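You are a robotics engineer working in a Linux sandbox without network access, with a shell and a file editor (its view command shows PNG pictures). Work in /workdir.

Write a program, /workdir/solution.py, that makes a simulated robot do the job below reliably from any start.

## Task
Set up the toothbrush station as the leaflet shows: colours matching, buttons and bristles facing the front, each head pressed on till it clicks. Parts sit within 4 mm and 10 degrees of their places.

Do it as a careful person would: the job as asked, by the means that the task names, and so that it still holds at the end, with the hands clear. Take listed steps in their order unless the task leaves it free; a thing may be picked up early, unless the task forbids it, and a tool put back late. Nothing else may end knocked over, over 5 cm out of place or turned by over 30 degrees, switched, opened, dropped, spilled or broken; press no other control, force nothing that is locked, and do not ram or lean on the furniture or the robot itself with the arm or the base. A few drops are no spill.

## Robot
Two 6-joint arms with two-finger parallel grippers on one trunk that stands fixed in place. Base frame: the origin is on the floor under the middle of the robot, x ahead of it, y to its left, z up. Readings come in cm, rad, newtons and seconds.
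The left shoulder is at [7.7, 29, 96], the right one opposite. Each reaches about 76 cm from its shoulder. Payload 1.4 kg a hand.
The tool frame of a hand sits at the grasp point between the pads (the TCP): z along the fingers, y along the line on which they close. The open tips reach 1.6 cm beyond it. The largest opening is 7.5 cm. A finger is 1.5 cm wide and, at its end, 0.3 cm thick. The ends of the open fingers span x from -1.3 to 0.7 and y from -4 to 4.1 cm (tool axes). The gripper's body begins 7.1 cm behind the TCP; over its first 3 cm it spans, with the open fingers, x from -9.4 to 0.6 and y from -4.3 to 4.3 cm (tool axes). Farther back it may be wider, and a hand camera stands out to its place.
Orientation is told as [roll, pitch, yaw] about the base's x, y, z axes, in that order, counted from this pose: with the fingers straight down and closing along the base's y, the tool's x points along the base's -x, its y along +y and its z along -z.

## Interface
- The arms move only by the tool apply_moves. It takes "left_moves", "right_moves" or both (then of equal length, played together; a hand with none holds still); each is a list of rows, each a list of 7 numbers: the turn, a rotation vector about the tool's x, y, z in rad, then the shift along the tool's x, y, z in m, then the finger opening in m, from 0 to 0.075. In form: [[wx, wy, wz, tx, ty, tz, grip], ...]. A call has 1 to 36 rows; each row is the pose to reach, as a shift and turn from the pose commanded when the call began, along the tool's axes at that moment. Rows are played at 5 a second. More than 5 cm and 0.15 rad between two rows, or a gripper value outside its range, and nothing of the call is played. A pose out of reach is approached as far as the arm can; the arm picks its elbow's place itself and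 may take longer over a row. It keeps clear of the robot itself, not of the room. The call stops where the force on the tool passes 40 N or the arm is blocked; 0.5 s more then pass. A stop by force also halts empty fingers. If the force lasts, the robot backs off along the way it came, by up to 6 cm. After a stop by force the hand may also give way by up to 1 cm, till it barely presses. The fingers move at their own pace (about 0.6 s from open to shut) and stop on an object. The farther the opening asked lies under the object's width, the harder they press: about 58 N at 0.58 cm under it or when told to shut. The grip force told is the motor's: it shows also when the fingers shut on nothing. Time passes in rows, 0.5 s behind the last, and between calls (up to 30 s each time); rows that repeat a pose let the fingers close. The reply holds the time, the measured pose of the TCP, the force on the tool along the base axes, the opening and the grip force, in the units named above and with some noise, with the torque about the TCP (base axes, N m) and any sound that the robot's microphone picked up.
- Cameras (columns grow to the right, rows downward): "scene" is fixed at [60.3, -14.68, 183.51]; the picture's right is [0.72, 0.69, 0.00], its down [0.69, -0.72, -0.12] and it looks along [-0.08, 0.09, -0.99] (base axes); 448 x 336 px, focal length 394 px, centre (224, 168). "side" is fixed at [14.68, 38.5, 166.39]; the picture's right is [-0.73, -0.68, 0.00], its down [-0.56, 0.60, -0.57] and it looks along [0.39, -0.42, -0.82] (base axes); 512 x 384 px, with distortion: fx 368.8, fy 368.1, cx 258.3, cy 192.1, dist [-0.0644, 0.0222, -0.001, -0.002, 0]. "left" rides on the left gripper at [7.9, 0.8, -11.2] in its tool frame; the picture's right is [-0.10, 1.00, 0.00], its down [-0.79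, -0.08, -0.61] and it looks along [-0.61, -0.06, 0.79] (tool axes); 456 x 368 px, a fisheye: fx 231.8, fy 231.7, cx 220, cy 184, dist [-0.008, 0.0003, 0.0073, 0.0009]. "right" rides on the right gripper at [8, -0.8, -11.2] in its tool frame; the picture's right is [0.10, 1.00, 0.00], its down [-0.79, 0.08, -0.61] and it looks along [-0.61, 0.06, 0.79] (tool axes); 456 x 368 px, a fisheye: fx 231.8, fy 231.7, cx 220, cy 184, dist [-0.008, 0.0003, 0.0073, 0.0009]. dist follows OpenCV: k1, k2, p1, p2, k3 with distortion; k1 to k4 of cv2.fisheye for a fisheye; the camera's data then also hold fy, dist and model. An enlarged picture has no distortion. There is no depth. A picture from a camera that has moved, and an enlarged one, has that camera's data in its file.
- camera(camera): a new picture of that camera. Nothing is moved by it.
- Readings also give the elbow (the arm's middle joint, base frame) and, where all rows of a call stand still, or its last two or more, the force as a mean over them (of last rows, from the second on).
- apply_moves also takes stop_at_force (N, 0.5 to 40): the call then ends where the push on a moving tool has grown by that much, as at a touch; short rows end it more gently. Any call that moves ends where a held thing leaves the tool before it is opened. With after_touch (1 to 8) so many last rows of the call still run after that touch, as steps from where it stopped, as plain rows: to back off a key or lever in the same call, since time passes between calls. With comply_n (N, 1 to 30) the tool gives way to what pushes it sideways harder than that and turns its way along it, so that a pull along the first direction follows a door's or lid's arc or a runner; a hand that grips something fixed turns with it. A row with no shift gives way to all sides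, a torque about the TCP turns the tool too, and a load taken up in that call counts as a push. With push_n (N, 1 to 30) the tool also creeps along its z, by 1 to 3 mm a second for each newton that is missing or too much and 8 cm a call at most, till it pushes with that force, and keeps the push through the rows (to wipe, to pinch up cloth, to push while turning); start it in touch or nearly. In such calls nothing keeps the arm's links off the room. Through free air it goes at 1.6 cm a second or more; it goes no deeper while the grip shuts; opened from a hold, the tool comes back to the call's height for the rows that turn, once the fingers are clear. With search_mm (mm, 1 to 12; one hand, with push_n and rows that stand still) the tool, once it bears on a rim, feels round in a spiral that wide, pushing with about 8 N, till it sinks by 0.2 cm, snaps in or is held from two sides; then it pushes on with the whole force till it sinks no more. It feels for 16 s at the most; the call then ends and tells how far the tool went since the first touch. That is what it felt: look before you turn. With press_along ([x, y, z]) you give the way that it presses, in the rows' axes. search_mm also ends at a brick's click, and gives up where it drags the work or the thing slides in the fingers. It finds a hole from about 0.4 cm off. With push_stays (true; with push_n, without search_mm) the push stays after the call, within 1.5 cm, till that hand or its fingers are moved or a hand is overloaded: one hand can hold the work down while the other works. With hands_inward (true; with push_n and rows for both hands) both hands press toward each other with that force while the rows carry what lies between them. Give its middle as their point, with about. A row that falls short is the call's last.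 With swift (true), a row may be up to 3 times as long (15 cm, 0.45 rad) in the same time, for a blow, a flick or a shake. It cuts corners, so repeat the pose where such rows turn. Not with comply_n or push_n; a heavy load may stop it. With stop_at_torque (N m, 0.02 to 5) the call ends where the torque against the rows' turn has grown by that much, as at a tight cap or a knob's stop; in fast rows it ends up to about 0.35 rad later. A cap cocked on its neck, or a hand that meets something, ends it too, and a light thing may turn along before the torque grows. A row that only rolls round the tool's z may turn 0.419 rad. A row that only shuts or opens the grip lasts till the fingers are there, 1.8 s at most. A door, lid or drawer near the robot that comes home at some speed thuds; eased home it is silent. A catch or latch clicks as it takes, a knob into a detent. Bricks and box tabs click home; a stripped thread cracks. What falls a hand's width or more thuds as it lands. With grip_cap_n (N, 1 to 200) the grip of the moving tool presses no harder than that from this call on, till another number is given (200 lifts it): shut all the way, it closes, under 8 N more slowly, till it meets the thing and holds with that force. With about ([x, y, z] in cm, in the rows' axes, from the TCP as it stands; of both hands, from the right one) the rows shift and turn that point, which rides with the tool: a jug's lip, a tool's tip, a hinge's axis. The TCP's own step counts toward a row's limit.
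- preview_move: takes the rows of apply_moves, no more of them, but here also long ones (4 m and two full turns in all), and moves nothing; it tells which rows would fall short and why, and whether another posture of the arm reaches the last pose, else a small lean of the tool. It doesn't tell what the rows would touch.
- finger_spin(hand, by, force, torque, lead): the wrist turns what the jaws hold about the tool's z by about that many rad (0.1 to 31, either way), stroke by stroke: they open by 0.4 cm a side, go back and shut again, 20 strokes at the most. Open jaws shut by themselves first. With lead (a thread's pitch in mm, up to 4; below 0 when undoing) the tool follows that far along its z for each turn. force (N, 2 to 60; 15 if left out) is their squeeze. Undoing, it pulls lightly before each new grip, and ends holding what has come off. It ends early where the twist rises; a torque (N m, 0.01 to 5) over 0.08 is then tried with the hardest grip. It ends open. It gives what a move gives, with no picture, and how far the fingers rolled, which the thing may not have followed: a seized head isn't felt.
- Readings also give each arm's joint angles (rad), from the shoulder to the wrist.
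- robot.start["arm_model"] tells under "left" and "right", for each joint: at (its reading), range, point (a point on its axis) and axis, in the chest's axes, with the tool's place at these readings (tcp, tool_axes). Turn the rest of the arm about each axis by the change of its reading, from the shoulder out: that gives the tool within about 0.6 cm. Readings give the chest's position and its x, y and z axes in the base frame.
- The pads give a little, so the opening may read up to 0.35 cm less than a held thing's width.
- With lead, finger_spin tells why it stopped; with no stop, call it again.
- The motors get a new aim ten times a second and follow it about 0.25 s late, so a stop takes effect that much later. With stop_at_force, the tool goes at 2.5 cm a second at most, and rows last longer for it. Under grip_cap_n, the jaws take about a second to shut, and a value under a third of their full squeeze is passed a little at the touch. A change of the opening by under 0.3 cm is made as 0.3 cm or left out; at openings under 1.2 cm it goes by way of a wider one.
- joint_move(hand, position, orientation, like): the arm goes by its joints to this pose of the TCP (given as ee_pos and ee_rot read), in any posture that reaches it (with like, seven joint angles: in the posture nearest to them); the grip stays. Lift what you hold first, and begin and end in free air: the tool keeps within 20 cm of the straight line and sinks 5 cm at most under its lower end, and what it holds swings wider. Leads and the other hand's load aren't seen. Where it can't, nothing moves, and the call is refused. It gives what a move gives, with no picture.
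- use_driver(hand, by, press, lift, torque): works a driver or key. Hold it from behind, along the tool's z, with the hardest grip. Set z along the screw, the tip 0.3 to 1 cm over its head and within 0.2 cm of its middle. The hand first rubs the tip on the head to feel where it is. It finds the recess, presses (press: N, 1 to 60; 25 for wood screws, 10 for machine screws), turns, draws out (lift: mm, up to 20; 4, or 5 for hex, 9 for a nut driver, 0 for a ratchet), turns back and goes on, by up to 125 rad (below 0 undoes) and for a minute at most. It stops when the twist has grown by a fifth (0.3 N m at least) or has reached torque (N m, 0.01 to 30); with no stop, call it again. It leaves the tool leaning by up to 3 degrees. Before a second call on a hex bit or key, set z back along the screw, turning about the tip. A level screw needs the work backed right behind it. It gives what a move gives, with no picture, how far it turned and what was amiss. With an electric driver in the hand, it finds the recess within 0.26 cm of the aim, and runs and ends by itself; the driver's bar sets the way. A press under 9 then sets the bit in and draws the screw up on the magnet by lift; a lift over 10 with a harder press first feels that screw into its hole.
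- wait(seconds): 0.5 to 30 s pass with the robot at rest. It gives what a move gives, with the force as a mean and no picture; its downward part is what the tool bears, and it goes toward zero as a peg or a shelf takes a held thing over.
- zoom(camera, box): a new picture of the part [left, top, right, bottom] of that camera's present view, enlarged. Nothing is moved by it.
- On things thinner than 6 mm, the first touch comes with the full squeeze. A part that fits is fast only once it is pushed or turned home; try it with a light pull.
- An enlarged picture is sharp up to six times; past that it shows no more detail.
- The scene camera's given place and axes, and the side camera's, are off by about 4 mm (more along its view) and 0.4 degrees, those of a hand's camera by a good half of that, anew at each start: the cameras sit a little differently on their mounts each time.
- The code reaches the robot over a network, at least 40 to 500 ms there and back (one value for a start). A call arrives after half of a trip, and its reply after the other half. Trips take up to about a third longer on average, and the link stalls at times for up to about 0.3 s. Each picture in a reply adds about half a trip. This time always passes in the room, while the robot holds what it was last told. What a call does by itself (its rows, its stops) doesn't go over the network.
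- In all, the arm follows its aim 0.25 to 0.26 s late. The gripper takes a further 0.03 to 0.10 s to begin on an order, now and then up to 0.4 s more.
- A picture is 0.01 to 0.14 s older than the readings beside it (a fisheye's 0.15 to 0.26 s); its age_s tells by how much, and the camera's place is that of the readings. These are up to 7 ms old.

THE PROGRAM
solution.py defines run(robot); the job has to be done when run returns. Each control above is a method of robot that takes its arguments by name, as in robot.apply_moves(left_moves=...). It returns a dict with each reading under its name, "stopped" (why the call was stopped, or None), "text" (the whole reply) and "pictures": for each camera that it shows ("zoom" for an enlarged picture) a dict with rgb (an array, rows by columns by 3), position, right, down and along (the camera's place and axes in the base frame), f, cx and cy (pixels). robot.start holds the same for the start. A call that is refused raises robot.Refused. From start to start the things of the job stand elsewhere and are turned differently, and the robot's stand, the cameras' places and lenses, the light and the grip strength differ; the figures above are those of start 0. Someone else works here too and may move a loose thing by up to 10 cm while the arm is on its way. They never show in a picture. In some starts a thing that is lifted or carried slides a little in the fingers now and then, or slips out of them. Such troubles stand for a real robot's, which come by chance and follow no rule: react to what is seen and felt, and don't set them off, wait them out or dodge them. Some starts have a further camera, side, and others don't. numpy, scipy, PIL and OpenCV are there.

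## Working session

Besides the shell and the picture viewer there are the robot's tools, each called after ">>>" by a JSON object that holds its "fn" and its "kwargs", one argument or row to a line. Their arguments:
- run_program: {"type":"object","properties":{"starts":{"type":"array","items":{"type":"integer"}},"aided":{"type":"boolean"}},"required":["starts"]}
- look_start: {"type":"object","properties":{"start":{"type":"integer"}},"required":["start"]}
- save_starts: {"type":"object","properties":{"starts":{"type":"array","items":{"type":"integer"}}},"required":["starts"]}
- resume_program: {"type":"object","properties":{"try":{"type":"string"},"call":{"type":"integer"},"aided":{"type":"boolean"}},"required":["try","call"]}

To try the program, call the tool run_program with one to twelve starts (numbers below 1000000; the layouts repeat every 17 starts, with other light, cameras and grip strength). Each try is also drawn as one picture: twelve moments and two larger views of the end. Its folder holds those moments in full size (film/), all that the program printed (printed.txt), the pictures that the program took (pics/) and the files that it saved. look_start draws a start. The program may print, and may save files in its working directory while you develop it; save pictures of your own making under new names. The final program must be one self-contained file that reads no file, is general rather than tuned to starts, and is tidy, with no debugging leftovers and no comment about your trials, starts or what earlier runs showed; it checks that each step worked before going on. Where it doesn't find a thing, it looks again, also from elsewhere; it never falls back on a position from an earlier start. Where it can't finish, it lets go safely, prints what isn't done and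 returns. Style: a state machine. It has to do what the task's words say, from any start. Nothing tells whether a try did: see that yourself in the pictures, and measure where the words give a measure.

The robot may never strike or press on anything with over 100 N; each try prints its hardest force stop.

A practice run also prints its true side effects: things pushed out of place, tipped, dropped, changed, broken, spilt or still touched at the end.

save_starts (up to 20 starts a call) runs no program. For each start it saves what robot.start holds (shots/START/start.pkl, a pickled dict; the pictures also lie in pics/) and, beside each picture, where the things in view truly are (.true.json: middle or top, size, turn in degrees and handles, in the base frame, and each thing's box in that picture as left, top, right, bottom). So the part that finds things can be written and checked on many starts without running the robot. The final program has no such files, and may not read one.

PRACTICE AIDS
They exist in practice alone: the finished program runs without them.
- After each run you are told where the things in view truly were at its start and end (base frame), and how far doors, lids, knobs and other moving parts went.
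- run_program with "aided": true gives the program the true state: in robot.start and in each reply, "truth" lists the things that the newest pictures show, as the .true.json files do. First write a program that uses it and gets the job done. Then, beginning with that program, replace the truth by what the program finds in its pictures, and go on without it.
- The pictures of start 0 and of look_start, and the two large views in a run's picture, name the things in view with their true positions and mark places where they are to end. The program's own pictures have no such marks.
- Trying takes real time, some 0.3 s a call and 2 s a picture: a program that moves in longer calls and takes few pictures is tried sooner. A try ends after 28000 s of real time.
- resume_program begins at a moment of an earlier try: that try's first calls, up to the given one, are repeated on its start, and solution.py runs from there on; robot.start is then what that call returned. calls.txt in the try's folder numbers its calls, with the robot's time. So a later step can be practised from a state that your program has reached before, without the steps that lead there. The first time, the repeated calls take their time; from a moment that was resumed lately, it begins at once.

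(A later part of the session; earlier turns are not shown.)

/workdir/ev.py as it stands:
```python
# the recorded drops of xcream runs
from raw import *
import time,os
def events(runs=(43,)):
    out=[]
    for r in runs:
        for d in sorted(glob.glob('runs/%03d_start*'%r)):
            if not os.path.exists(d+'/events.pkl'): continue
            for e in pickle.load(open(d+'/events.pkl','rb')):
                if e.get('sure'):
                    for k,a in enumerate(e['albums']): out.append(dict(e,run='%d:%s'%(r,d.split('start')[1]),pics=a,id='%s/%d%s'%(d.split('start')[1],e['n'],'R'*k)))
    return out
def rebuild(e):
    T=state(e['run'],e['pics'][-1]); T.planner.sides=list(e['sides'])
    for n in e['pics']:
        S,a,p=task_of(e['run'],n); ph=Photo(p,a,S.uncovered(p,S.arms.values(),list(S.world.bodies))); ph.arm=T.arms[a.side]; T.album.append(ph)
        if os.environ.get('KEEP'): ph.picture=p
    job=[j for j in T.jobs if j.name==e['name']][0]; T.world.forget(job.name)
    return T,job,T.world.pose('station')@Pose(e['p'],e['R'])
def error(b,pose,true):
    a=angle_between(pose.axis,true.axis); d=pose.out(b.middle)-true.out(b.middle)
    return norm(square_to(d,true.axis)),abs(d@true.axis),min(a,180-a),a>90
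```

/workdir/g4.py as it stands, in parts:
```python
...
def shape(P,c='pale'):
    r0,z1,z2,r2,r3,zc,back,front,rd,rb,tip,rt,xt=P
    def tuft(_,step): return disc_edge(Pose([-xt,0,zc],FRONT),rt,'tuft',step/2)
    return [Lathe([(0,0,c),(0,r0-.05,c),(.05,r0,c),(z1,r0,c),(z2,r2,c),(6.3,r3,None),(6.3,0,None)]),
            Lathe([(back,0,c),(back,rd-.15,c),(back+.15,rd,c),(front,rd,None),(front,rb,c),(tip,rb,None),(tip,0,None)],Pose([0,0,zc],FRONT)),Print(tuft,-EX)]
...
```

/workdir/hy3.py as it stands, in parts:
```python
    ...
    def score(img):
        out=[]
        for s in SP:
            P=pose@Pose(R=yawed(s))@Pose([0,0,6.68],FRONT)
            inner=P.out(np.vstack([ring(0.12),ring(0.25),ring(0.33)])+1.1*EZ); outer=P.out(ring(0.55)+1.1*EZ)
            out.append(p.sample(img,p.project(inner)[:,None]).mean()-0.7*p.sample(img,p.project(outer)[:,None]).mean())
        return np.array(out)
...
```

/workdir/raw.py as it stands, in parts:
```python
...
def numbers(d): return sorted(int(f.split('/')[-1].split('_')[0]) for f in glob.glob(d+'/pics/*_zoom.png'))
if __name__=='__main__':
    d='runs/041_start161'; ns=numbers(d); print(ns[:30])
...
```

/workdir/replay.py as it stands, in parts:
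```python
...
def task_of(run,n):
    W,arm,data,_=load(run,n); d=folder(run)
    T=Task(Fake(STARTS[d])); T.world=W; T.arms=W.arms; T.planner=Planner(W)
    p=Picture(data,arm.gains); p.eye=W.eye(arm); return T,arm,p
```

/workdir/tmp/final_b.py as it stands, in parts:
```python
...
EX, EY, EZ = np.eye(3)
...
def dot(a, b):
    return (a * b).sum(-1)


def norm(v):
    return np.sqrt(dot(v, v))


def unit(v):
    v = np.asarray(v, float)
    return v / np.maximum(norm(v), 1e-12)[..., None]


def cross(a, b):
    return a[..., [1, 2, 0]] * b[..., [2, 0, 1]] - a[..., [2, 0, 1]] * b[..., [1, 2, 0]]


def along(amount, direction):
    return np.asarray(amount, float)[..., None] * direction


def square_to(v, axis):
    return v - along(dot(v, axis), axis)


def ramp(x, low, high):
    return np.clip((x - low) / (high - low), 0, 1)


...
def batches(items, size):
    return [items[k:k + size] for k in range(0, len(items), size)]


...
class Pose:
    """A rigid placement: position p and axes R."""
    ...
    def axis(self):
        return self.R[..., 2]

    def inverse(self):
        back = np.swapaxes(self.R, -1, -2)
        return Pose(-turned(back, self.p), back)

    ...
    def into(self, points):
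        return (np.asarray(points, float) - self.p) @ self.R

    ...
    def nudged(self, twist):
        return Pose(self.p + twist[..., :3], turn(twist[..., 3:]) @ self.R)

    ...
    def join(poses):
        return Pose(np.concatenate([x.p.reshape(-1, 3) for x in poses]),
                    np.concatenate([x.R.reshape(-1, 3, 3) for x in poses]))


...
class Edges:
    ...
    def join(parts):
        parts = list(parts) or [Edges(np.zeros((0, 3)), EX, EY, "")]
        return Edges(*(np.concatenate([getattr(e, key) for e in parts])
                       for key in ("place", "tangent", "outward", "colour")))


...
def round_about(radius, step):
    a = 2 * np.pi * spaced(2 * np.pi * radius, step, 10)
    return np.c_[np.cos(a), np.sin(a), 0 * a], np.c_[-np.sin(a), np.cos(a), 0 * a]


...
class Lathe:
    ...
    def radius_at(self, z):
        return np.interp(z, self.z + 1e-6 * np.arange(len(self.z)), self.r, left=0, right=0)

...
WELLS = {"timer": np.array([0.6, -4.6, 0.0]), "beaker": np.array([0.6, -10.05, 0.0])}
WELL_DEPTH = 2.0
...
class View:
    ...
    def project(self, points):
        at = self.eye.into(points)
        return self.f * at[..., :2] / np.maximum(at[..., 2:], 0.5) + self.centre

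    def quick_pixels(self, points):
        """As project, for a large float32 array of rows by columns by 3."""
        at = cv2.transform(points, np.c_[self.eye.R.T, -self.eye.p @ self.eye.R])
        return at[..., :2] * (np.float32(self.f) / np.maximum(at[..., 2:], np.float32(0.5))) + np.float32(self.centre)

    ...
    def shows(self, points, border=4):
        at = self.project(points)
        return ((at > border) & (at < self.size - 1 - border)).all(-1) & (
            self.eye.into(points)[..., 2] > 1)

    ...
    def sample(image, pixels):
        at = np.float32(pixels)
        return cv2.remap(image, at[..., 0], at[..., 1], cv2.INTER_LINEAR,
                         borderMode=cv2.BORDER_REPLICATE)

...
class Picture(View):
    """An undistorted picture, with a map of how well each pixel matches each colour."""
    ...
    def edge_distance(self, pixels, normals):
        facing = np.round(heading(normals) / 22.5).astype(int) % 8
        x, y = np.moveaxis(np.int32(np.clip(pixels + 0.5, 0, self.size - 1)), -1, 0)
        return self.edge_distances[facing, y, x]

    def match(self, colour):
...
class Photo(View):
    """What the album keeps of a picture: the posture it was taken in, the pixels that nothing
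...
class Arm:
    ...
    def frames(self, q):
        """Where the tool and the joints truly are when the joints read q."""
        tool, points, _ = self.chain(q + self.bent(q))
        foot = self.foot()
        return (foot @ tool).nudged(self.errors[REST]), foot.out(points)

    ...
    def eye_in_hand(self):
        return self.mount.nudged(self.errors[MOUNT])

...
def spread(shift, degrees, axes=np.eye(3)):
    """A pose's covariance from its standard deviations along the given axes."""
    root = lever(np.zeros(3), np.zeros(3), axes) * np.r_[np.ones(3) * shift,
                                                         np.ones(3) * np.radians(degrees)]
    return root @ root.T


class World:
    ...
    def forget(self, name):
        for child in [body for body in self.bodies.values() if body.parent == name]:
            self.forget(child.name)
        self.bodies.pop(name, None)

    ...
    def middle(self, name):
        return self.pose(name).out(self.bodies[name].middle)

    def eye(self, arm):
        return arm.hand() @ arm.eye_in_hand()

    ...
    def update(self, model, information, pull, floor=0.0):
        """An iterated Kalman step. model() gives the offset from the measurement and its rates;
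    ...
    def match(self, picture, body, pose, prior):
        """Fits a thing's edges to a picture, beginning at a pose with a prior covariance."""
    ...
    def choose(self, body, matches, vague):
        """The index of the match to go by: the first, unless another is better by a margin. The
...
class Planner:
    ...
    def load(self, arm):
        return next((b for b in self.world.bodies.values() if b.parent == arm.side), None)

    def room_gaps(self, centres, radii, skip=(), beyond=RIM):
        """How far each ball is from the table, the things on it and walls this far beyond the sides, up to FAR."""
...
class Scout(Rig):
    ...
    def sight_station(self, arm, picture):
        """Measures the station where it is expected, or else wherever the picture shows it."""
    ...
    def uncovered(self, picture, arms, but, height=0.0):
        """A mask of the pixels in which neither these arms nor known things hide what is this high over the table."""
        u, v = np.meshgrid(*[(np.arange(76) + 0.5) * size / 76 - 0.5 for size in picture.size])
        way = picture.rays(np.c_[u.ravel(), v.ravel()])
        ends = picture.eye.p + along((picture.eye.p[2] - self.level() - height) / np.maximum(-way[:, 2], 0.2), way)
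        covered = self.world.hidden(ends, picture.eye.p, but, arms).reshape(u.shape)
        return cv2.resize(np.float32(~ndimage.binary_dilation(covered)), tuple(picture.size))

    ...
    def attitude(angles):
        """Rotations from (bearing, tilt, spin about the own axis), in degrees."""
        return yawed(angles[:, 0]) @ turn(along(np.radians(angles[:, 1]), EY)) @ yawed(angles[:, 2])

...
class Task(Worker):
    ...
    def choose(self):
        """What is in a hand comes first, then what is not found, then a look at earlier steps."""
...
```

```bash
cd /workdir; cat > ol3.py <<'EOF'
import os; os.environ['KEEP']='1'
from ev import *
import sys
from multiprocessing import Pool
cv2.setNumThreads(1)
OPT=dict(sig=0.02,blur=1.0,neg=0.0,mode='min',N=60000,mask=0,cream=0.3,ends=0.0,float=0.1)
for a in sys.argv[1:]:
    if '=' in a: k,v=a.split('='); OPT[k]=v if k=='mode' else float(v)
def slopes(p):
    L=np.log(p.light.mean(2)+0.01)/2.2
    L=cv2.GaussianBlur(L,(0,0),0.6)
    g=np.dstack([cv2.Sobel(L,cv2.CV_32F,k,1-k)/8 for k in (1,0)])
    return g/np.hypot(norm(g),OPT['sig'])[...,None]
def outline(T,body):
    layers=[]
    for ph in T.album:
        ph.eye=ph.arm.frames(ph.q)[0]@ph.arm.eye_in_hand()
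        shown=ph.uncovered*T.uncovered(ph,[],['board','station','leaflet'],3.5); shown[[0,-1]]=shown[:,[0,-1]]=0
        w=shown*np.float32(np.sqrt(ph.f/300))
        if not hasattr(ph,'g'): ph.g=slopes(ph.picture)
        layers.append((ph,np.float32(np.dstack([ph.g,ph.maps['cream']/255,np.ones_like(w)])*w[...,None])))
    z=np.linspace(0.4,5.8,8); r=body.shape[0].radius_at(z); t=np.float32(z/7.0)
    def judge(poses,blur):
        total=np.zeros((len(poses.p),3))
        ends=np.float32(poses.out(np.array([[0,0,0],[0,0,7.0]])-body.middle))
        for ph,layer in layers:
            depth=ph.eye.into(poses.p)[:,2]
            if not ph.shows(poses.p[::max(1,len(depth)//200)]).any(): continue
            layer=cv2.GaussianBlur(layer,(0,0),blur*ph.f/np.median(depth).clip(15))
            for live in batches(np.arange(len(depth)),20000):
                px=ph.quick_pixels(ends[live]); d=px[:,1]-px[:,0]; n=np.float32(unit(d)[:,::-1]*(1,-1))
                mid=px[:,:1]+t[:,None]*d[:,None]; off=np.float32(n[:,None]*(r*ph.f/depth[live,None].clip(5))[...,None])
                a,b,c=ph.sample(layer,mid-off),ph.sample(layer,mid+off),ph.sample(layer,mid)
                ga,gb=dot(a[...,:2],n[:,None]),-dot(b[...,:2],n[:,None])
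                if OPT['neg']: ga,gb=np.maximum(ga,-OPT['neg']*ga),np.maximum(gb,-OPT['neg']*gb)
                s=np.minimum(ga,gb) if OPT['mode']=='min' else (ga+gb)/2 if OPT['mode']=='mean' else (np.minimum(ga,gb)+(ga+gb)/2)/2
                total[live]+=np.c_[s.mean(1),c[...,2].mean(1),c[...,3].mean(1)]
        return total[:,0]/(total[:,2]+0.5),total[:,1]/(total[:,2]+0.5)
    return judge
def cavity(T):
    blk=T.world.bodies['station'].solids[0]; d0=blk.distance
    def d(points):
        out=d0(points)
        for c,R in ((WELLS['beaker'],2.9),(WELLS['timer'],1.25)):
            rad=norm(points[...,:2]-c[:2]); z=points[...,2]
            out=np.where(rad<R,np.maximum(out,np.minimum(np.hypot(R-rad,np.maximum(z,0)),z+WELL_DEPTH)),out)
        return out
    blk.distance=d
def search(T,body):
    rng=np.random.default_rng(1); judge=outline(T,body); S=T.world.pose('station'); N=int(OPT['N'])
    z=np.array([0.6,2,4,6.6]); axis=along(z,EZ)-body.middle; r=np.array([0.7,0.7,0.45,0.5])
    M=N*6
    state=np.c_[S.out(rng.uniform((-8,-18,-2.4),(8,18,3.8),(M,3))),rng.uniform(0,360,M),np.where(rng.random(M)<0.6,rng.normal(90,12,M),np.degrees(np.arccos(rng.uniform(0,1,M)))),np.zeros(M)]
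    def physics(poses):
        g=T.planner.room_gaps(poses.out(axis),r); m=g.min(1); return ramp(-m,0.25,0.7)+ramp(m,0.25,0.8)
    state=state[physics(Pose(state[:,:3],T.attitude(state[:,3:])))<0.5][:N]; n0=len(state)
    for count,shift,blur in ((400,0.4,0.25),(200,0.3,0.18),(80,0.2,0.12),(30,0.12,0.08),(10,0.08,0.08),(1,0,0.08)):
        poses=Pose(state[:,:3],T.attitude(state[:,3:]))
        s,c=judge(poses,blur); score=s+OPT['cream']*(c-1)-0.3*physics(poses)
        best=np.argsort(-score)[:count]; state=np.repeat(state[best],12,0); steps=rng.normal(size=state.shape)*shift*(1,1,0.7,20,15,0); steps[::12]=0
        steps[:,:3]+=poses.axis[best].repeat(12,0)*rng.normal(size=(len(state),1))*shift*2*(np.arange(len(state))%12>0)[:,None]
        state+=steps; state[1::12,3:5]=state[::12,3:5]*(1,-1)+(180,180)
    return score.max(),poses[best[0]]@Pose(-body.middle),judge,n0
def one(e):
    T,job,true=rebuild(e); b=job.part; cavity(T); t=time.time()
    sc,pose,judge,n0=search(T,b); err=error(b,pose,true); tm=true@Pose(b.middle)
    s,c=judge(Pose(tm.p[None],tm.R[None]),0.08)
    ok=err[0]<0.5 and err[1]<1.5 and err[2]<15
    return ok,'%-7s t%3d %s sc %.2f true %.2f cream %.2f | %.1f %.1f %3.0f %d | %s %s n %d %.1fs'%(e['id'],e['tilt'],'ok ' if ok else 'BAD',sc,s[0],c[0],*err,np.round(T.world.pose('station').into(pose.out(b.middle)),1),np.round(pose.axis,1),n0,time.time()-t)
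if __name__=='__main__':
    E=[e for e in events() if 'R' not in e['id'] or 'all' in sys.argv]; n=0
    with Pool(2) as p:
        for ok,s in p.imap(one,E):
            n+=ok
            if not ok or 'v' in sys.argv: print(s,flush=True)
    print(OPT,n,len(E))
EOF
time python3 ol3.py v
```

```text
0/1     t 70 BAD sc 0.41 true 0.39 cream 0.94 | 2.2 1.6  31 0 | [ -0.7 -13.1   0.4] [-1.  -0.1 -0. ] n 60000 5.5s
0/2     t 96 BAD sc 0.39 true 0.04 cream 0.86 | 2.4 1.7  38 1 | [  1.1 -10.9   2.5] [-0.5  0.6  0.6] n 60000 5.6s
0/3     t 89 BAD sc 0.41 true 0.24 cream 0.88 | 4.4 0.4  16 1 | [ -0.9 -13.3   0.4] [-1.  -0.1 -0. ] n 60000 5.4s
0/4     t 94 BAD sc 0.48 true 0.32 cream 0.93 | 1.8 10.6  47 1 | [  4.8 -10.5  -1.2] [-0.1  1.   0.1] n 60000 5.7s
0/5     t 91 BAD sc 0.30 true 0.39 cream 0.88 | 3.2 1.0  44 0 | [ 3.1 -7.7  0.5] [ 0.2 -1.   0. ] n 60000 5.2s
0/6     t 68 BAD sc 0.39 true -0.14 cream 0.87 | 3.1 0.1  52 0 | [  2.8 -11.2   0.5] [ 0.9  0.2 -0.5] n 60000 5.0s
0/7     t121 BAD sc 0.41 true 0.63 cream 0.93 | 4.4 8.3  81 1 | [  3.4 -10.5   0.4] [ 0.4 -0.8 -0.3] n 60000 6.4s
0/8     t 54 BAD sc 0.42 true 0.14 cream 0.91 | 5.7 1.8  85 1 | [ 3.5 -9.4  0.4] [ 0.1  1.  -0. ] n 60000 6.5s
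0/9     t 82 BAD sc 0.25 true 0.53 cream 0.93 | 11.3 14.9  49 0 | [ 2.5 -4.5  0.4] [ 0.7 -0.5 -0.4] n 60000 4.9s
0/10    t 93 BAD sc 0.43 true 0.08 cream 0.94 | 5.0 4.9  83 0 | [ 3.2 -9.4  0.9] [ 0.1  1.  -0. ] n 60000 5.4s
0/11    t 94 BAD sc 0.49 true 0.22 cream 0.93 | 0.9 2.3  61 1 | [ 3.8 -4.2 -0. ] [-0.7  0.2  0.7] n 60000 5.6s
10/1    t 99 ok  sc 0.44 true 0.71 cream 0.94 | 0.2 1.5  10 0 | [-8.8  9.2 -1.9] [-0.8 -0.6  0. ] n 60000 5.2s
10/2    t118 BAD sc 0.48 true 0.52 cream 0.94 | 5.0 0.5  56 1 | [ 4.7 -9.  -1. ] [-0.2 -0.9  0.4] n 60000 6.0s
10/3    t 91 ok  sc 0.60 true 0.43 cream 0.94 | 0.2 0.5   1 0 | [ -2.1 -13.    0.7] [-0.5  0.9 -0. ] n 60000 5.7s
10/4    t 91 ok  sc 0.41 true 0.29 cream 0.94 | 0.0 0.2   7 0 | [ 0.1 -8.   0.9] [-0.9  0.4  0. ] n 60000 5.5s
10/5    t 68 BAD sc 0.50 true 0.22 cream 0.94 | 1.6 3.6  86 0 | [ 3.3 -9.7  0.3] [ 0.1  1.  -0. ] n 60000 5.6s
10/6    t 95 BAD sc 0.50 true 0.38 cream 0.94 | 0.8 6.4  55 1 | [ 3.2 -8.5  0.4] [ 0.2 -1.  -0. ] n 60000 5.8s
10/7    t 91 ok  sc 0.70 true 0.74 cream 0.93 | 0.0 0.0   3 0 | [-0.9 -9.9  0.8] [ 0.2 -1.   0. ] n 60000 5.6s
10/8    t 94 BAD sc 0.56 true 0.45 cream 0.93 | 6.0 5.4  71 0 | [  3.3 -10.    0.4] [ 0.2  1.  -0. ] n 60000 5.9s
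10/9    t 57 ok  sc 0.62 true 0.78 cream 0.94 | 0.1 1.0   3 0 | [-6.6 -6.  -0.8] [ 0.8 -0.2  0.6] n 60000 6.0s
10/10   t 70 BAD sc 0.43 true 0.26 cream 0.91 | 2.1 1.3  32 0 | [ 3.4 -9.2  0.4] [ 0.2  1.  -0. ] n 60000 4.9s
10/11   t 89 BAD sc 0.45 true 0.32 cream 0.92 | 5.9 2.6  57 1 | [ 0.2 -5.6  2.7] [-0.6 -0.5  0.6] n 60000 5.3s
5/1     t  0 BAD sc 0.55 true -0.32 cream 0.91 | 4.5 1.4  89 1 | [  3.2 -10.1   0.4] [ 0.1  1.  -0. ] n 60000 5.7s
5/2     t 95 BAD sc 0.54 true 0.13 cream 0.91 | 2.5 5.7  24 1 | [ 3.2 -9.   0.6] [ 0.2 -1.  -0.1] n 60000 5.7s
5/3     t 93 ok  sc 0.44 true 0.57 cream 0.94 | 0.1 0.1   7 0 | [  2.2 -10.3   0.6] [ 0.8  0.6 -0.1] n 60000 5.0s
5/4     t117 BAD sc 0.49 true 0.30 cream 0.92 | 2.2 3.2  77 0 | [  3.3 -10.    0.4] [ 0.2 -1.  -0. ] n 60000 5.1s
5/5     t 93 BAD sc 0.62 true 0.50 cream 0.94 | 4.0 4.9  79 1 | [ 3.3 -9.9  0.5] [ 0.2 -1.  -0.1] n 60000 5.6s
5/6     t 69 BAD sc 0.59 true 0.38 cream 0.94 | 2.8 0.8  28 0 | [  3.4 -11.    0.4] [ 0.1 -1.  -0. ] n 60000 6.1s
5/7     t 86 BAD sc 0.60 true 0.54 cream 0.93 | 4.1 3.4  89 1 | [  3.2 -11.    0.5] [0.1 1.  0. ] n 60000 6.4s
5/8     t108 ok  sc 0.62 true 0.55 cream 0.93 | 0.2 0.3   2 0 | [ 3.  -9.6  0.5] [-0.8  0.4 -0.3] n 60000 6.8s
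5/9     t 86 ok  sc 0.54 true 0.52 cream 0.90 | 0.0 0.1   1 0 | [-0.2 -7.6  0.7] [0.3 0.9 0.1] n 60000 6.4s
5/10    t 91 BAD sc 0.51 true 0.17 cream 0.92 | 5.9 3.2  26 0 | [  3.3 -11.2   0.4] [ 0.1  1.  -0. ] n 60000 6.5s
5/11    t 89 ok  sc 0.63 true 0.54 cream 0.93 | 0.1 0.7   2 0 | [  4.7 -10.5   0.7] [-0.9  0.5  0.1] n 60000 5.5s
8/1     t  0 BAD sc 0.38 true -0.49 cream 0.93 | 7.4 3.5  86 1 | [  3.4 -10.3   0.3] [ 0.2 -1.  -0. ] n 60000 6.0s
8/2     t 96 BAD sc 0.40 true 0.14 cream 0.94 | 7.1 5.3  52 0 | [ 4.8 -9.7 -1. ] [-0.4 -0.8  0.5] n 60000 5.0s
8/3     t 69 ok  sc 0.58 true 0.31 cream 0.91 | 0.3 0.5   4 0 | [ -0.1 -10.6   0.1] [-0.9  0.1  0.4] n 60000 5.3s
8/4     t 67 BAD sc 0.27 true 0.21 cream 0.93 | 6.0 3.6  60 1 | [-0.3 -3.7  2.5] [-0.6  0.6  0.5] n 60000 6.9s
8/5     t  5 BAD sc 0.26 true -0.20 cream 0.87 | 1.6 3.5  89 1 | [ 1.9 -7.1  0.3] [ 1.  -0.3 -0.1] n 60000 6.4s
8/6     t 74 BAD sc 0.26 true 0.31 cream 0.92 | 7.3 1.7  73 0 | [ 0.7 -4.9  2.9] [ 0.2 -1.  -0.1] n 60000 5.4s
{'sig': 0.02, 'blur': 1.0, 'neg': 0.0, 'mode': 'min', 'N': 60000, 'mask': 0, 'cream': 0.3, 'ends': 0.0, 'float': 0.1} 10 39
real	2m35.317s
user	4m48.499s
sys	0m12.716s
```

```bash
cd /workdir; cat > olc.py <<'EOF'
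# cache of the albums with eyes registered to the station
import os; os.environ['KEEP']='1'
from ev import *
from multiprocessing import Pool
def one(e):
    out=[]
    for n in e['pics']:
        S,a,p=task_of(e['run'],n); S.planner.sides=list(e['sides']); ok=S.sight_station(a,p); P=S.world.pose('station').inverse()@S.world.eye(a); out.append((P.p,P.R,ok))
    return e['id'],out
if __name__=='__main__':
    with Pool(2) as p: pickle.dump(dict(p.map(one,events())),open('tmp/eyes.pkl','wb'))
EOF
time python3 olc.py
cat > ol4.py <<'EOF'
from ol3 import *
import ol3
EYES=pickle.load(open('tmp/eyes.pkl','rb'))
def two(e):
    T,job,true=rebuild(e); b=job.part; tm=true@Pose(b.middle); s='%-7s'%e['id']
    for mode in (0,1):
        if mode:
            for ph,(p,R,ok) in zip(T.album,EYES[e['id']]):
                class A:
                    def __init__(s,eye): s.e=eye
                    def frames(s,q): return (s.e,)
                    def eye_in_hand(s): return Pose()
                ph.arm=A(T.world.pose('station')@Pose(p,R))
        for neg in (0,1):
            OPT['neg']=neg; j=outline(T,b); d=np.random.default_rng(0).normal(size=(300,6))*(0.1,0.1,0.1,0.02,0.02,0.02); d[0]=0
            x=j(tm.nudged(d),0.06)[0]; s+=' | %.2f %.2f'%(x[0],x.max())
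    return s
with Pool(2) as p:
    for s in p.imap(two,[e for e in events() if 'R' not in e['id']]): print(s)
EOF
python3 ol4.py
```

```text
0/1     | 0.41 0.57 | 0.59 0.64 | 0.37 0.54 | 0.58 0.63
0/2     | 0.04 0.24 | 0.32 0.38 | 0.12 0.28 | 0.35 0.40
0/3     | 0.26 0.37 | 0.35 0.41 | 0.33 0.37 | 0.40 0.43
0/4     | 0.35 0.41 | 0.45 0.54 | 0.39 0.46 | 0.50 0.55
0/5     | 0.40 0.45 | 0.50 0.54 | 0.42 0.53 | 0.54 0.57
0/6     | -0.15 0.18 | 0.21 0.39 | 0.01 0.23 | 0.28 0.38
0/7     | 0.66 0.70 | 0.67 0.70 | 0.70 0.72 | 0.71 0.72
0/8     | 0.13 0.41 | 0.45 0.63 | 0.18 0.49 | 0.53 0.64
0/9     | 0.54 0.81 | 0.58 0.81 | 0.66 0.84 | 0.66 0.84
0/10    | 0.10 0.24 | 0.45 0.51 | 0.10 0.24 | 0.45 0.50
0/11    | 0.25 0.35 | 0.43 0.53 | 0.35 0.36 | 0.50 0.51
10/1    | 0.75 0.86 | 0.75 0.87 | 0.76 0.89 | 0.76 0.89
10/2    | 0.54 0.66 | 0.69 0.76 | 0.60 0.70 | 0.70 0.77
10/3    | 0.45 0.61 | 0.56 0.68 | 0.57 0.67 | 0.62 0.71
10/4    | 0.30 0.38 | 0.47 0.49 | 0.33 0.40 | 0.48 0.51
10/5    | 0.23 0.34 | 0.63 0.73 | 0.20 0.35 | 0.60 0.71
10/6    | 0.42 0.51 | 0.51 0.54 | 0.49 0.52 | 0.52 0.56
10/7    | 0.78 0.80 | 0.81 0.81 | 0.78 0.79 | 0.81 0.81
10/8    | 0.46 0.54 | 0.66 0.71 | 0.51 0.55 | 0.72 0.75
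10/9    | 0.81 0.85 | 0.82 0.85 | 0.81 0.84 | 0.82 0.85
10/10   | 0.26 0.42 | 0.58 0.62 | 0.25 0.39 | 0.62 0.66
10/11   | 0.34 0.37 | 0.48 0.51 | 0.47 0.48 | 0.54 0.55
5/1     | -0.33 -0.11 | 0.24 0.40 | -0.28 -0.08 | 0.29 0.46
5/2     | 0.14 0.22 | 0.33 0.37 | 0.17 0.23 | 0.34 0.36
5/3     | 0.61 0.63 | 0.62 0.66 | 0.64 0.66 | 0.66 0.68
5/4     | 0.31 0.61 | 0.60 0.70 | 0.40 0.56 | 0.65 0.70
5/5     | 0.55 0.60 | 0.56 0.60 | 0.54 0.59 | 0.56 0.60
5/6     | 0.39 0.48 | 0.64 0.67 | 0.41 0.54 | 0.65 0.69
5/7     | 0.56 0.61 | 0.62 0.63 | 0.56 0.61 | 0.61 0.63
5/8     | 0.57 0.69 | 0.63 0.69 | 0.65 0.72 | 0.69 0.72
5/9     | 0.57 0.61 | 0.58 0.62 | 0.58 0.59 | 0.58 0.59
5/10    | 0.18 0.18 | 0.48 0.55 | 0.18 0.21 | 0.52 0.55
5/11    | 0.56 0.65 | 0.61 0.67 | 0.53 0.65 | 0.56 0.68
8/1     | -0.50 -0.41 | 0.37 0.51 | -0.49 -0.39 | 0.32 0.51
8/2     | 0.15 0.47 | 0.31 0.53 | 0.16 0.47 | 0.33 0.56
8/3     | 0.33 0.54 | 0.53 0.66 | 0.33 0.55 | 0.53 0.66
8/4     | 0.22 0.29 | 0.30 0.38 | 0.24 0.30 | 0.32 0.39
8/5     | -0.21 -0.09 | 0.48 0.57 | -0.20 -0.13 | 0.57 0.60
8/6     | 0.32 0.35 | 0.36 0.38 | 0.33 0.36 | 0.37 0.39
real	2m17.721s
user	4m22.512s
sys	0m1.007s
```

```bash
cd /workdir; cat > ol5.py <<'EOF'
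import os; os.environ['KEEP']='1'
from ev import *
import sys
from multiprocessing import Pool
cv2.setNumThreads(1)
EYES=pickle.load(open('tmp/eyes.pkl','rb'))
def cached(e):
    f='tmp/evc/%s.pkl'%e['id'].replace('/','_')
    if not os.path.exists(f):
        os.makedirs('tmp/evc',exist_ok=True); T,job,true=rebuild(e); out=[]
        for ph,(p,R,ok) in zip(T.album,EYES[e['id']]):
            out.append(dict(f=ph.f,centre=ph.centre,size=ph.size,p=p,R=R,side=ph.arm.side,q=ph.q,uncovered=ph.uncovered,maps=ph.maps,rgb=np.uint8(np.clip(255*ph.picture.rgb+0.5,0,255)),L=np.float16(np.log(ph.picture.light.mean(2)+0.01)/2.2),grain=ph.picture.grain))
        pickle.dump(out,open(f,'wb'))
    T=state(e['run'],e['pics'][-1]); T.planner.sides=list(e['sides'])
    for d in pickle.load(open(f,'rb')):
        ph=Photo.__new__(Photo); ph.__dict__.update(d); ph.arm=T.arms[d['side']]; ph.eye=ph.reg=T.world.pose('station')@Pose(d['p'],d['R']); T.album.append(ph)
    job=[j for j in T.jobs if j.name==e['name']][0]; T.world.forget(job.name)
    return T,job,T.world.pose('station')@Pose(e['p'],e['R'])
OPT=dict(sig=0.015,N=40000,mask=0.25,cream=0.3,ends=0.0,mix=0.5,reg=1,nms=0,pre=0.6,narrow=0,phys=0.3,brush=0,inner=0)
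for a in sys.argv[1:]:
    if '=' in a: k,v=a.split('='); OPT[k]=float(v)
def lines():
    c=round_about(1,0.2)[0]; rect=np.array([(-1,-1,0),(1,-1,0),(1,1,0),(-1,1,0)])*(4.4,14,0)
    return [rect,rect-3*EZ]+[WELLS[k]+r*c for k,rs in (('beaker',(2.95,3.3)),('timer',(1.25,1.6))) for r in rs]
def grain_of(ph):
    L=cv2.GaussianBlur(np.float32(ph.L),(0,0),OPT['pre'])
    gx,gy=(cv2.Sobel(L,cv2.CV_32F,k,1-k)/8 for k in (1,0)); m=gx*gx+gy*gy
    t=np.dstack([gx*gx-gy*gy,2*gx*gy])/(m+OPT['sig']**2)[...,None]
    if OPT['nms']:
        mm=np.sqrt(m); t*=ramp(mm/(cv2.dilate(mm,np.ones((int(OPT['nms']),)*2))+1e-6),0.5,0.9)[...,None]
    return t
def outline(T,body):
    layers=[]; S=T.world.pose('station')
    for ph in T.album:
        if OPT['narrow'] and ph.f<300: continue
        ph.eye=ph.reg if OPT['reg'] else ph.arm.frames(ph.q)[0]@ph.arm.eye_in_hand()
        shown=ph.uncovered*T.uncovered(ph,[],['board','station','leaflet'],3.5); shown[[0,-1]]=shown[:,[0,-1]]=0
        w=shown*np.float32(np.sqrt(ph.f/300)); t=grain_of(ph); scale=ph.f/norm(ph.eye.p-S.p)
        if OPT['mask']:
            m=np.ones(w.shape,np.uint8); cv2.polylines(m,[np.int32(ph.project(S.out(l))+0.5) for l in lines()],True,0,max(2,int(round(2*OPT['mask']*scale)))); t=t*m[...,None]
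        layers.append((ph,scale,np.float32(np.dstack([t,ph.maps['cream']/255,np.ones_like(w)])*w[...,None])))
    z=np.linspace(0.4,5.8,8); r=body.shape[0].radius_at(z); t=np.float32(z/7.0)
    def judge(poses,blur):
        total=np.zeros((len(poses.p),3))
        ends=np.float32(poses.out(np.array([[0,0,0],[0,0,7.0]])-body.middle))
        for ph,scale,layer in layers:
            depth=ph.eye.into(poses.p)[:,2]
            if not ph.shows(poses.p[::max(1,len(depth)//200)]).any(): continue
            layer=cv2.GaussianBlur(layer,(0,0),blur*scale)
            for live in batches(np.arange(len(depth)),20000):
                px=ph.quick_pixels(ends[live]); d=px[:,1]-px[:,0]; n=np.float32(unit(d)[:,::-1]*(1,-1)); n2=np.c_[n[:,0]**2-n[:,1]**2,2*n[:,0]*n[:,1]][:,None]
                k=np.float32(ph.f/depth[live,None].clip(5))
                mid=px[:,:1]+t[:,None]*d[:,None]; off=np.float32(n[:,None]*(r*k)[...,None])
                a,b,c=ph.sample(layer,mid-off),ph.sample(layer,mid+off),ph.sample(layer,mid)
                ga,gb=dot(a[...,:2],n2),dot(b[...,:2],n2)
                s=((1-OPT['mix'])*np.minimum(ga,gb)+OPT['mix']*(ga+gb)/2).mean(1)
                if OPT['inner']: s-=OPT['inner']*norm(c[:,:4,:2]).mean(1)
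                if OPT['ends']:
                    e=px[:,:1]-np.float32([0,0.5,1,1.5,2])[:,None]*d[:,None]/7; o=off[:,:1]
                    s-=OPT['ends']*np.maximum(sum(dot(ph.sample(layer,e[:,1:]+q*o)[...,:2],n2).mean(1) for q in (-1,1))/2,0)
                total[live]+=np.c_[s,c[...,2].mean(1),c[...,3].mean(1)]
        return total[:,0]/(total[:,2]+0.5),total[:,1]/(total[:,2]+0.5)
    return judge
def cavity(T):
    blk=T.world.bodies['station'].solids[0]; d0=blk.distance
    def d(points):
        out=d0(points)
        for c,R in ((WELLS['beaker'],2.9),(WELLS['timer'],1.25)):
            rad=norm(points[...,:2]-c[:2]); z=points[...,2]
            out=np.where(rad<R,np.maximum(out,np.minimum(np.hypot(R-rad,np.maximum(z,0)),z+WELL_DEPTH)),out)
        return out
    blk.distance=d
def search(T,body,judge,mirages):
    rng=np.random.default_rng(1+len(mirages)); S=T.world.pose('station'); N=int(OPT['N'])
    z=np.array([0.6,2,3.2,4.5,6.6]); axis=along(z,EZ)-body.middle; r=np.array([0.7,0.7,0.58,0.4,0.5])
    M=N*6
    state=np.c_[S.out(rng.uniform((-8,-18,-2.4),(8,18,3.8),(M,3))),rng.uniform(0,360,M),np.choose(rng.choice(3,M,p=(0.6,0.35,0.05)),[rng.normal(90,8,M),rng.uniform(45,135,M),0]),np.zeros(M)]
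    def physics(poses):
        g=T.planner.room_gaps(poses.out(axis),r); m=g.min(1); return ramp(-m,0.15,0.6)+ramp(m,0.25,0.8)
    state=state[physics(Pose(state[:,:3],T.attitude(state[:,3:])))<0.5][:N]; n0=len(state)
    for count,shift,blur in ((600,0.4,0.2),(300,0.3,0.15),(120,0.2,0.12),(40,0.12,0.08),(10,0.08,0.08),(1,0,0.08)):
        poses=Pose(state[:,:3],T.attitude(state[:,3:]))
        s,c=judge(poses,blur); score=s+OPT['cream']*(c-1)-OPT['phys']*physics(poses)
        for m in mirages: score-=(norm(poses.p-m.p)<2)*np.where(abs(poses.axis@m.axis)>0.93,0.3,0.06)
        order=np.argsort(-score)
        if count>1:
            cell=np.round(np.c_[poses.p/(2*shift+0.3),poses.axis*np.sign(poses.axis[:,:1])*4])[order[:20*count]]; order=order[np.sort(np.unique(cell,axis=0,return_index=True)[1])]
        best=order[:count]; state=np.repeat(state[best],12,0); steps=rng.normal(size=state.shape)*shift*(0.7,0.7,0.5,20,15,0)
        steps[:,:3]+=poses.axis[best].repeat(12,0)*rng.normal(size=(len(state),1))*shift*2; steps[::12]=0
        state+=steps; state[1::12,3:5]=state[::12,3:5]*(1,-1)+(180,180)
    return score.max(),poses[best[0]]
def one(e):
    T,job,true=cached(e); b=job.part; cavity(T); t=time.time(); judge=outline(T,b); tm=true@Pose(b.middle); mir=[]; txt=''
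    d=np.random.default_rng(0).normal(size=(300,6))*(0.1,0.1,0.1,0.02,0.02,0.02); s,c=judge(tm.nudged(d),0.08)
    for k in range(3):
        sc,pose=search(T,b,judge,mir); mir.append(pose); err=error(b,pose@Pose(-b.middle),true)
        ok=err[0]<0.5 and err[1]<1.5 and err[2]<15
        txt+=' | %.2f (%.1f %.1f %.0f) %s %s'%(sc,*err[:3],np.round(T.world.pose('station').into(pose.p),1),np.round(pose.axis,1)) if not ok else ' | %.2f ok'%sc
        if ok: break
    return (k if ok else 3),'%-7s t%3d true %.2f'%(e['id'],e['tilt'],(s+OPT['cream']*(c-1)).max())+txt
def chosen():
    E=[e for e in events() if 'R' not in e['id'] or 'all' in sys.argv]
    return [e for e in E if abs(Pose(e['p'],e['R']).out([0,0,3.6])[0])<8]
if __name__=='__main__':
    n=[0]*4
    with Pool(2) as p:
        for k,s in p.imap(one,chosen()):
            n[k]+=1
            if (k and 'q' not in sys.argv) or 'v' in sys.argv: print(s,flush=True)
    print(' '.join(sys.argv[1:]),n)
EOF
time python3 ol5.py v
```

```text
0/1     t 70 true 0.47 | 0.44 ok
0/2     t 96 true 0.15 | 0.19 (5.5 2.1 80) [ 0.7 -3.5  2.7] [-0.6 -0.8  0.2] | 0.18 (1.1 0.4 26) [-0.6 -9.4  1.5] [ 0.9 -0.1 -0.4] | 0.18 (7.9 1.8 70) [ 2.1 -1.2  2.1] [ 0.1  1.  -0. ]
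0/3     t 89 true 0.20 | 0.25 (7.7 3.2 34) [ 3.8 -2.3  3.2] [-0.8  0.2  0.5] | 0.24 (1.6 0.1 37) [ -0.8 -10.5   1.2] [ 0.9  0.4 -0.3] | 0.23 (2.9 2.1 37) [ -3.2 -11.    2.3] [-0.9 -0.3  0.4]
0/4     t 94 true 0.31 | 0.32 ok
0/5     t 91 true 0.18 | 0.27 (9.3 1.8 30) [ 4.4 -1.4  3.4] [-0.7  0.6  0.5] | 0.24 (1.2 10.6 52) [  8.5 -16.5  -0.2] [ 0.  -1.  -0.1] | 0.24 (0.3 0.4 25) [ 0.3 -9.2  0.8] [ 0.8 -0.4 -0.4]
0/6     t 68 true 0.14 | 0.56 (2.4 3.0 36) [ -1.4 -10.8   1.1] [-0.8 -0.6  0.2] | 0.29 (1.3 0.9 35) [ 0.4 -9.3  0.9] [ 0.7  0.7 -0.2] | 0.29 (9.8 0.4 83) [  6.  -17.1   0.8] [-0.7  0.6  0.4]
0/7     t121 true 0.56 | 0.56 ok
0/8     t 54 true 0.42 | 0.48 ok
0/10    t 93 true 0.26 | 0.28 ok
0/11    t 94 true 0.12 | 0.23 (3.9 3.5 70) [  0.6 -10.    1.1] [ 0.6 -0.4 -0.6] | 0.26 (3.7 5.5 10) [ -1.2 -10.8   1.6] [-0.7 -0.7  0.1] | 0.25 (2.3 0.1 35) [ 0.8 -3.4  2.4] [-0.8 -0.2  0.5]
10/2    t118 true 0.42 | 0.39 ok
10/3    t 91 true 0.33 | 0.32 ok
10/4    t 91 true 0.17 | 0.22 (0.8 0.9 21) [-1.  -7.9  0.1] [-0.9  0.3  0.3] | 0.17 (0.5 0.9 19) [ 0.7 -8.4  1.3] [ 0.9 -0.3 -0.2] | 0.17 (8.8 2.4 35) [ 5.4 -1.   2.9] [ 0.9 -0.  -0.4]
10/5    t 68 true 0.38 | 0.39 ok
10/6    t 95 true 0.29 | 0.30 ok
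10/7    t 91 true 0.48 | 0.50 (0.6 0.4 22) [ -0.4 -10.1   0.3] [ 0.4 -0.8 -0.3] | 0.40 ok
10/8    t 94 true 0.58 | 0.56 ok
10/9    t 57 true 0.67 | 0.62 ok
10/10   t 70 true 0.36 | 0.35 ok
10/11   t 89 true 0.14 | 0.17 ok
5/1     t  0 true 0.06 | 0.12 (13.9 1.6 81) [-5.1  3.3 -0.3] [-0.  -1.  -0.1] | 0.11 (9.0 1.2 59) [-5.4 -2.1  0.3] [ 0.2 -0.8 -0.5] | 0.11 (12.1 1.2 71) [-5.4  1.3  0.3] [ 0.1 -0.9 -0.3]
5/2     t 95 true 0.09 | 0.27 (0.5 7.5 80) [  0.9 -10.2   1.1] [-0.7  0.   0.7] | 0.27 (3.2 0.6 52) [ 0.9 -1.8  3.5] [ 0.7  0.4 -0.6] | 0.20 (1.5 1.3 58) [ 1.4 -3.9  2.2] [ 0.4 -0.7 -0.6]
5/3     t 93 true 0.26 | 0.33 (23.5 15.4 41) [-0.4 17.7 -0.3] [ 0.2  0.9 -0.4] | 0.26 ok
5/4     t117 true 0.37 | 0.32 ok
5/5     t 93 true 0.20 | 0.23 ok
5/6     t 69 true 0.42 | 0.45 ok
5/7     t 86 true 0.13 | 0.17 ok
5/8     t108 true 0.38 | 0.38 ok
5/9     t 86 true 0.15 | 0.15 (1.5 1.3 41) [-1.4 -8.8  1.9] [-0.2  0.8  0.5] | 0.14 (2.3 3.5 35) [  0.6 -11.7   1.2] [ 0.2 -0.9  0.3] | 0.13 ok
5/10    t 91 true 0.39 | 0.40 ok
5/11    t 89 true 0.43 | 0.43 ok
8/1     t  0 true 0.20 | 0.24 (13.7 1.9 60) [5.4 4.5 1.7] [ 0.9  0.  -0.5] | 0.17 (4.2 2.5 54) [-0.  -9.4  1.2] [ 0.8  0.3 -0.6] | 0.16 (11.4 4.1 84) [-5.1  4.8 -0.8] [-0.  -1.  -0.1]
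8/2     t 96 true 0.30 | 0.32 (0.3 0.9 16) [-1.8 -5.3  0.5] [ 0.9  0.3 -0.2] | 0.25 ok
8/3     t 69 true 0.36 | 0.33 (0.7 0.2 8) [ -0.2 -10.6   0.5] [-0.9  0.1  0.5] | 0.29 (16.1 3.0 14) [5.  4.7 2.5] [-0.8  0.2  0.5] | 0.30 (0.6 2.7 3) [  2.  -10.9  -0.5] [ 0.9 -0.1 -0.3]
8/4     t 67 true 0.23 | 0.24 (2.0 1.3 48) [ 0.4 -9.4  1.1] [ 0.9 -0.1 -0.3] | 0.31 (9.1 0.0 53) [ 4.2 -1.8  4.4] [-0.6  0.7  0.4] | 0.23 ok
8/5     t  5 true 0.32 | 0.30 ok
8/6     t 74 true 0.22 | 0.23 ok
v [22, 3, 2, 10]
real	2m57.516s
user	5m38.876s
sys	0m9.541s
```

```bash
cd /workdir; cat > ol6.py <<'EOF'
from ev import *
import sys
from multiprocessing import Pool
cv2.setNumThreads(1)
OPT=dict(N=60000,tol=0.3,K=30,mix=0.5,pr=0.25,pa=5,off=1,pre=1)
for a in sys.argv[1:]:
    if '=' in a: k,v=a.split('='); OPT[k]=float(v)
def closeup(e):
    n=e['albums'][-1][-1]+int(OPT['off']); T=state(e['run'],n); T.planner.sides=list(e['sides']); _,a,data,_=load(e['run'],n); arm=T.arms[a.side]
    job=[j for j in T.jobs if j.name==e['name']][0]; T.world.forget(job.name)
    p=Picture(data,arm.gains); p.eye=T.world.eye(arm); T.sight_station(arm,p)
    return T,job,arm,p,T.world.pose('station')@Pose(e['p'],e['R'])
def comb(T,body,picture):
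    rng=np.random.default_rng(0); W=T.world; S=W.pose('station'); N=int(OPT['N'])
    kind=rng.choice(3,N,p=(0.6,0.3,0.1))
    tilt=np.choose(kind,[rng.normal(92,3,N),rng.uniform(60,120,N),0]); z=np.choose(kind,[0.75,rng.uniform(-0.3,0.8,N),3.67-2*(rng.random(N)<0.4)])
    poses=S@Pose(np.c_[rng.uniform((-5,-14.5),(5,0),(N,2)),z],T.attitude(np.c_[rng.uniform(0,360,N),tilt,rng.uniform(0,360,N)]))@Pose(-body.middle)
    zs=np.linspace(0.3,6,12); r=body.shape[0].radius_at(zs)
    axis=poses.out(along(zs,EZ)); aside=along(r,unit(cross(poses.axis,poses.p-picture.eye.p))[:,None])
    a,b=picture.project(axis-aside),picture.project(axis+aside); tol=OPT['tol']*picture.f/norm(poses.p-picture.eye.p)[:,None]
    fa,fb=(ramp(picture.edge_distance(x,b-a),tol,0) for x in (a,b))
    score=(((1-OPT['mix'])*np.minimum(fa,fb)+OPT['mix']*(fa+fb)/2)*picture.shows(axis)*picture.sample(picture.match('cream'),((a+b)/2).reshape(-1,120,2)).reshape(N,-1)).mean(1)
    out=[]; mids=poses.out(body.middle)
    for _ in range(int(OPT['K'])):
        k=score.argmax(); score[(norm(mids-mids[k])<1.2)&(poses.axis@poses.axis[k]>0.93)]=0
        out.append((W.match(picture,body,poses[k],spread(OPT['pr'],OPT['pa'])+spread(0,[0,0,60],poses[k].R)),poses[k]))
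    return out
def one(e):
    T,job,arm,p,true=closeup(e); b=job.part; t=time.time(); out=comb(T,b,p); t=time.time()-t
    way=unit(true.p-p.eye.p)
    def good(P):
        d=square_to(P.out(b.middle)-true.out(b.middle),way); ax=unit(square_to(true.axis,way))
        return norm(square_to(d,ax))<0.4 and abs(d@ax)<1.5 and abs(unit(square_to(P.axis,way))@ax)>0.97
    rank=[k for k,(m,P) in enumerate(out) if good(P)]
    ms=sorted([m for m,_ in out if m.middle is not None],key=lambda m:-m.merit); res=[(good(m.middle@Pose(-b.middle)),m) for m in ms]
    first=next((k for k,(g,m) in enumerate(res) if g),99); m=ms[0]; wrong=next((m for g,m in res if not g),None); tr=T.world.match(p,b,true,spread(0.1,2))
    return first,'%-7s t%3d chamfer rank %s, match rank %d; top merit %.0f q %.2f err %.1f %.1f %.0f %d; wrong %.0f q %.2f %s; true %.0f q %.2f %.1fs'%(e['id'],e['tilt'],rank[:1],first,m.merit,m.quality,*error(b,m.middle@Pose(-b.middle),true),wrong.merit,wrong.quality,np.round(T.world.pose('station').into(wrong.middle.p),1),tr.merit,tr.quality,t)
def chosen():
    E=[e for e in events() if 'R' not in e['id']]
    return [e for e in E if abs(Pose(e['p'],e['R']).out([0,0,3.6])[0])<5 and Pose(e['p'],e['R']).out([0,0,3.6])[2]>-1]
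if __name__=='__main__':
    n=[]
    with Pool(2) as p:
        for k,s in p.imap(one,chosen()):
            n.append(k)
            if (k and 'q' not in sys.argv) or 'v' in sys.argv: print(s,flush=True)
    print(' '.join(sys.argv[1:]),sum(k==0 for k in n),sum(k<3 for k in n),len(n))
EOF
time python3 ol6.py v
```

```text
0/1     t 70 chamfer rank [0], match rank 1; top merit 50 q 0.79 err 3.4 1.3 68 0; wrong 50 q 0.79 [ -0.4 -10.6   3.6]; true 89 q 0.99 5.2s
0/2     t 96 chamfer rank [0], match rank 1; top merit 89 q 0.76 err 1.7 0.2 57 1; wrong 89 q 0.76 [ -0.6 -10.5   0.7]; true 141 q 0.91 5.2s
0/3     t 89 chamfer rank [0], match rank 0; top merit 83 q 0.91 err 0.1 0.0 1 0; wrong 51 q 0.76 [ -0.1 -10.4  -0.4]; true 139 q 0.93 5.2s
0/4     t 94 chamfer rank [0], match rank 0; top merit 131 q 0.94 err 0.1 0.0 3 0; wrong 32 q 0.64 [-4.9 -0.4  0.2]; true 143 q 0.94 5.4s
0/5     t 91 chamfer rank [0], match rank 0; top merit 112 q 0.92 err 0.2 0.0 0 0; wrong 19 q 0.58 [ -1.4 -11.3   0.8]; true 161 q 0.94 4.8s
0/6     t 68 chamfer rank [0], match rank 0; top merit 68 q 0.72 err 4.4 1.9 72 0; wrong 65 q 0.65 [ -1.  -11.4   3.5]; true 84 q 0.96 5.4s
0/10    t 93 chamfer rank [0], match rank 0; top merit 89 q 0.94 err 0.1 0.1 3 0; wrong 51 q 0.64 [-1.6 -9.5  3.1]; true 170 q 0.97 4.4s
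0/11    t 94 chamfer rank [0], match rank 0; top merit 93 q 0.93 err 0.0 0.1 2 0; wrong 53 q 0.76 [-0.5 -9.9  3. ]; true 177 q 0.99 5.3s
10/2    t118 chamfer rank [1], match rank 0; top merit 90 q 0.82 err 0.5 0.6 55 0; wrong 44 q 0.60 [  0.9 -12.    0.4]; true 53 q 0.92 5.0s
10/3    t 91 chamfer rank [1], match rank 0; top merit 85 q 0.93 err 0.1 0.0 1 0; wrong 31 q 0.64 [ -4.7 -10.8   0.7]; true 150 q 0.93 5.4s
10/4    t 91 chamfer rank [0], match rank 0; top merit 125 q 0.91 err 0.0 0.0 5 0; wrong 25 q 0.51 [-0.8 -6.7  0.4]; true 149 q 0.93 4.7s
10/5    t 68 chamfer rank [0], match rank 1; top merit 55 q 0.75 err 1.2 1.4 7 1; wrong 55 q 0.75 [ 1.1 -9.7  0.6]; true 101 q 0.95 5.0s
10/6    t 95 chamfer rank [0], match rank 0; top merit 114 q 0.85 err 0.2 0.1 13 0; wrong 27 q 0.66 [-0.3 -7.1  0.9]; true 138 q 0.96 4.6s
10/7    t 91 chamfer rank [2], match rank 0; top merit 83 q 0.78 err 0.0 0.0 2 0; wrong 51 q 0.65 [-0.3 -9.3  0.5]; true 162 q 0.97 5.0s
10/10   t 70 chamfer rank [1], match rank 1; top merit 123 q 0.78 err 4.4 0.2 74 0; wrong 123 q 0.78 [-1.3 -9.2  3.7]; true 113 q 0.99 4.7s
10/11   t 89 chamfer rank [0], match rank 0; top merit 74 q 0.80 err 0.0 0.0 2 0; wrong 35 q 0.70 [ 0.8 -9.1  1.6]; true 168 q 0.96 5.0s
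5/1     t  0 chamfer rank [0], match rank 9; top merit 40 q 0.68 err 1.0 1.6 10 0; wrong 40 q 0.68 [-2.1 -9.4  3.4]; true 108 q 1.00 4.5s
5/2     t 95 chamfer rank [0], match rank 0; top merit 61 q 0.72 err 0.0 1.0 4 0; wrong 36 q 0.66 [ 1.6 -2.   1.4]; true 66 q 0.75 4.3s
5/3     t 93 chamfer rank [0], match rank 0; top merit 164 q 0.98 err 0.1 0.0 1 0; wrong 57 q 0.68 [ 1.8 -8.3 -0.1]; true 162 q 0.97 5.1s
5/4     t117 chamfer rank [1], match rank 0; top merit 78 q 0.78 err 0.4 0.6 11 0; wrong 13 q 0.62 [ 0.8 -8.1 -0.1]; true 51 q 0.89 5.1s
5/5     t 93 chamfer rank [0], match rank 0; top merit 89 q 0.79 err 0.3 0.1 10 0; wrong 21 q 0.71 [ 1.1 -6.4  0.6]; true 150 q 0.96 4.6s
5/6     t 69 chamfer rank [1], match rank 0; top merit 62 q 0.91 err 0.0 0.1 7 0; wrong 19 q 0.58 [  1.3 -13.9   0.8]; true 98 q 0.97 4.6s
5/7     t 86 chamfer rank [1], match rank 0; top merit 65 q 0.84 err 0.6 0.2 8 0; wrong 34 q 0.82 [  0.  -10.7   0.7]; true 126 q 0.92 4.2s
5/8     t108 chamfer rank [0], match rank 0; top merit 64 q 0.83 err 0.1 0.2 18 0; wrong 55 q 0.63 [  0.3 -11.7   0.6]; true 141 q 1.00 5.0s
5/9     t 86 chamfer rank [0], match rank 0; top merit 110 q 0.86 err 0.0 0.0 2 0; wrong 14 q 0.59 [  1.3 -10.3   1. ]; true 145 q 0.93 4.7s
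5/11    t 89 chamfer rank [1], match rank 0; top merit 130 q 0.99 err 0.2 0.0 3 0; wrong 83 q 0.84 [  0.6 -11.    0.4]; true 122 q 0.87 5.0s
8/1     t  0 chamfer rank [0], match rank 0; top merit 158 q 0.94 err 0.3 0.1 2 0; wrong 18 q 0.72 [ 2.6 -1.4  0.1]; true 148 q 0.94 4.7s
8/2     t 96 chamfer rank [0], match rank 0; top merit 76 q 0.79 err 0.1 0.2 1 0; wrong 30 q 0.70 [-4.6 -2.8 -0.5]; true 114 q 0.87 4.7s
8/3     t 69 chamfer rank [0], match rank 4; top merit 25 q 0.53 err 1.4 3.9 79 0; wrong 25 q 0.53 [ -4.9 -10.7   0.2]; true 69 q 0.95 4.6s
8/4     t 67 chamfer rank [2], match rank 0; top merit 47 q 0.66 err 1.1 0.1 51 0; wrong 36 q 0.62 [ -0.  -10.2   0.1]; true 90 q 1.00 4.8s
8/5     t  5 chamfer rank [9], match rank 1; top merit 40 q 0.92 err 5.3 3.1 88 1; wrong 40 q 0.92 [ -0.8 -10.    0.7]; true 99 q 0.95 4.2s
8/6     t 74 chamfer rank [0], match rank 0; top merit 35 q 0.65 err 0.2 0.6 37 0; wrong 26 q 0.75 [-1.3 -9.6 -0.1]; true 126 q 0.93 2.0s
v 25 30 32
real	1m28.674s
user	2m53.017s
sys	0m1.884s
```

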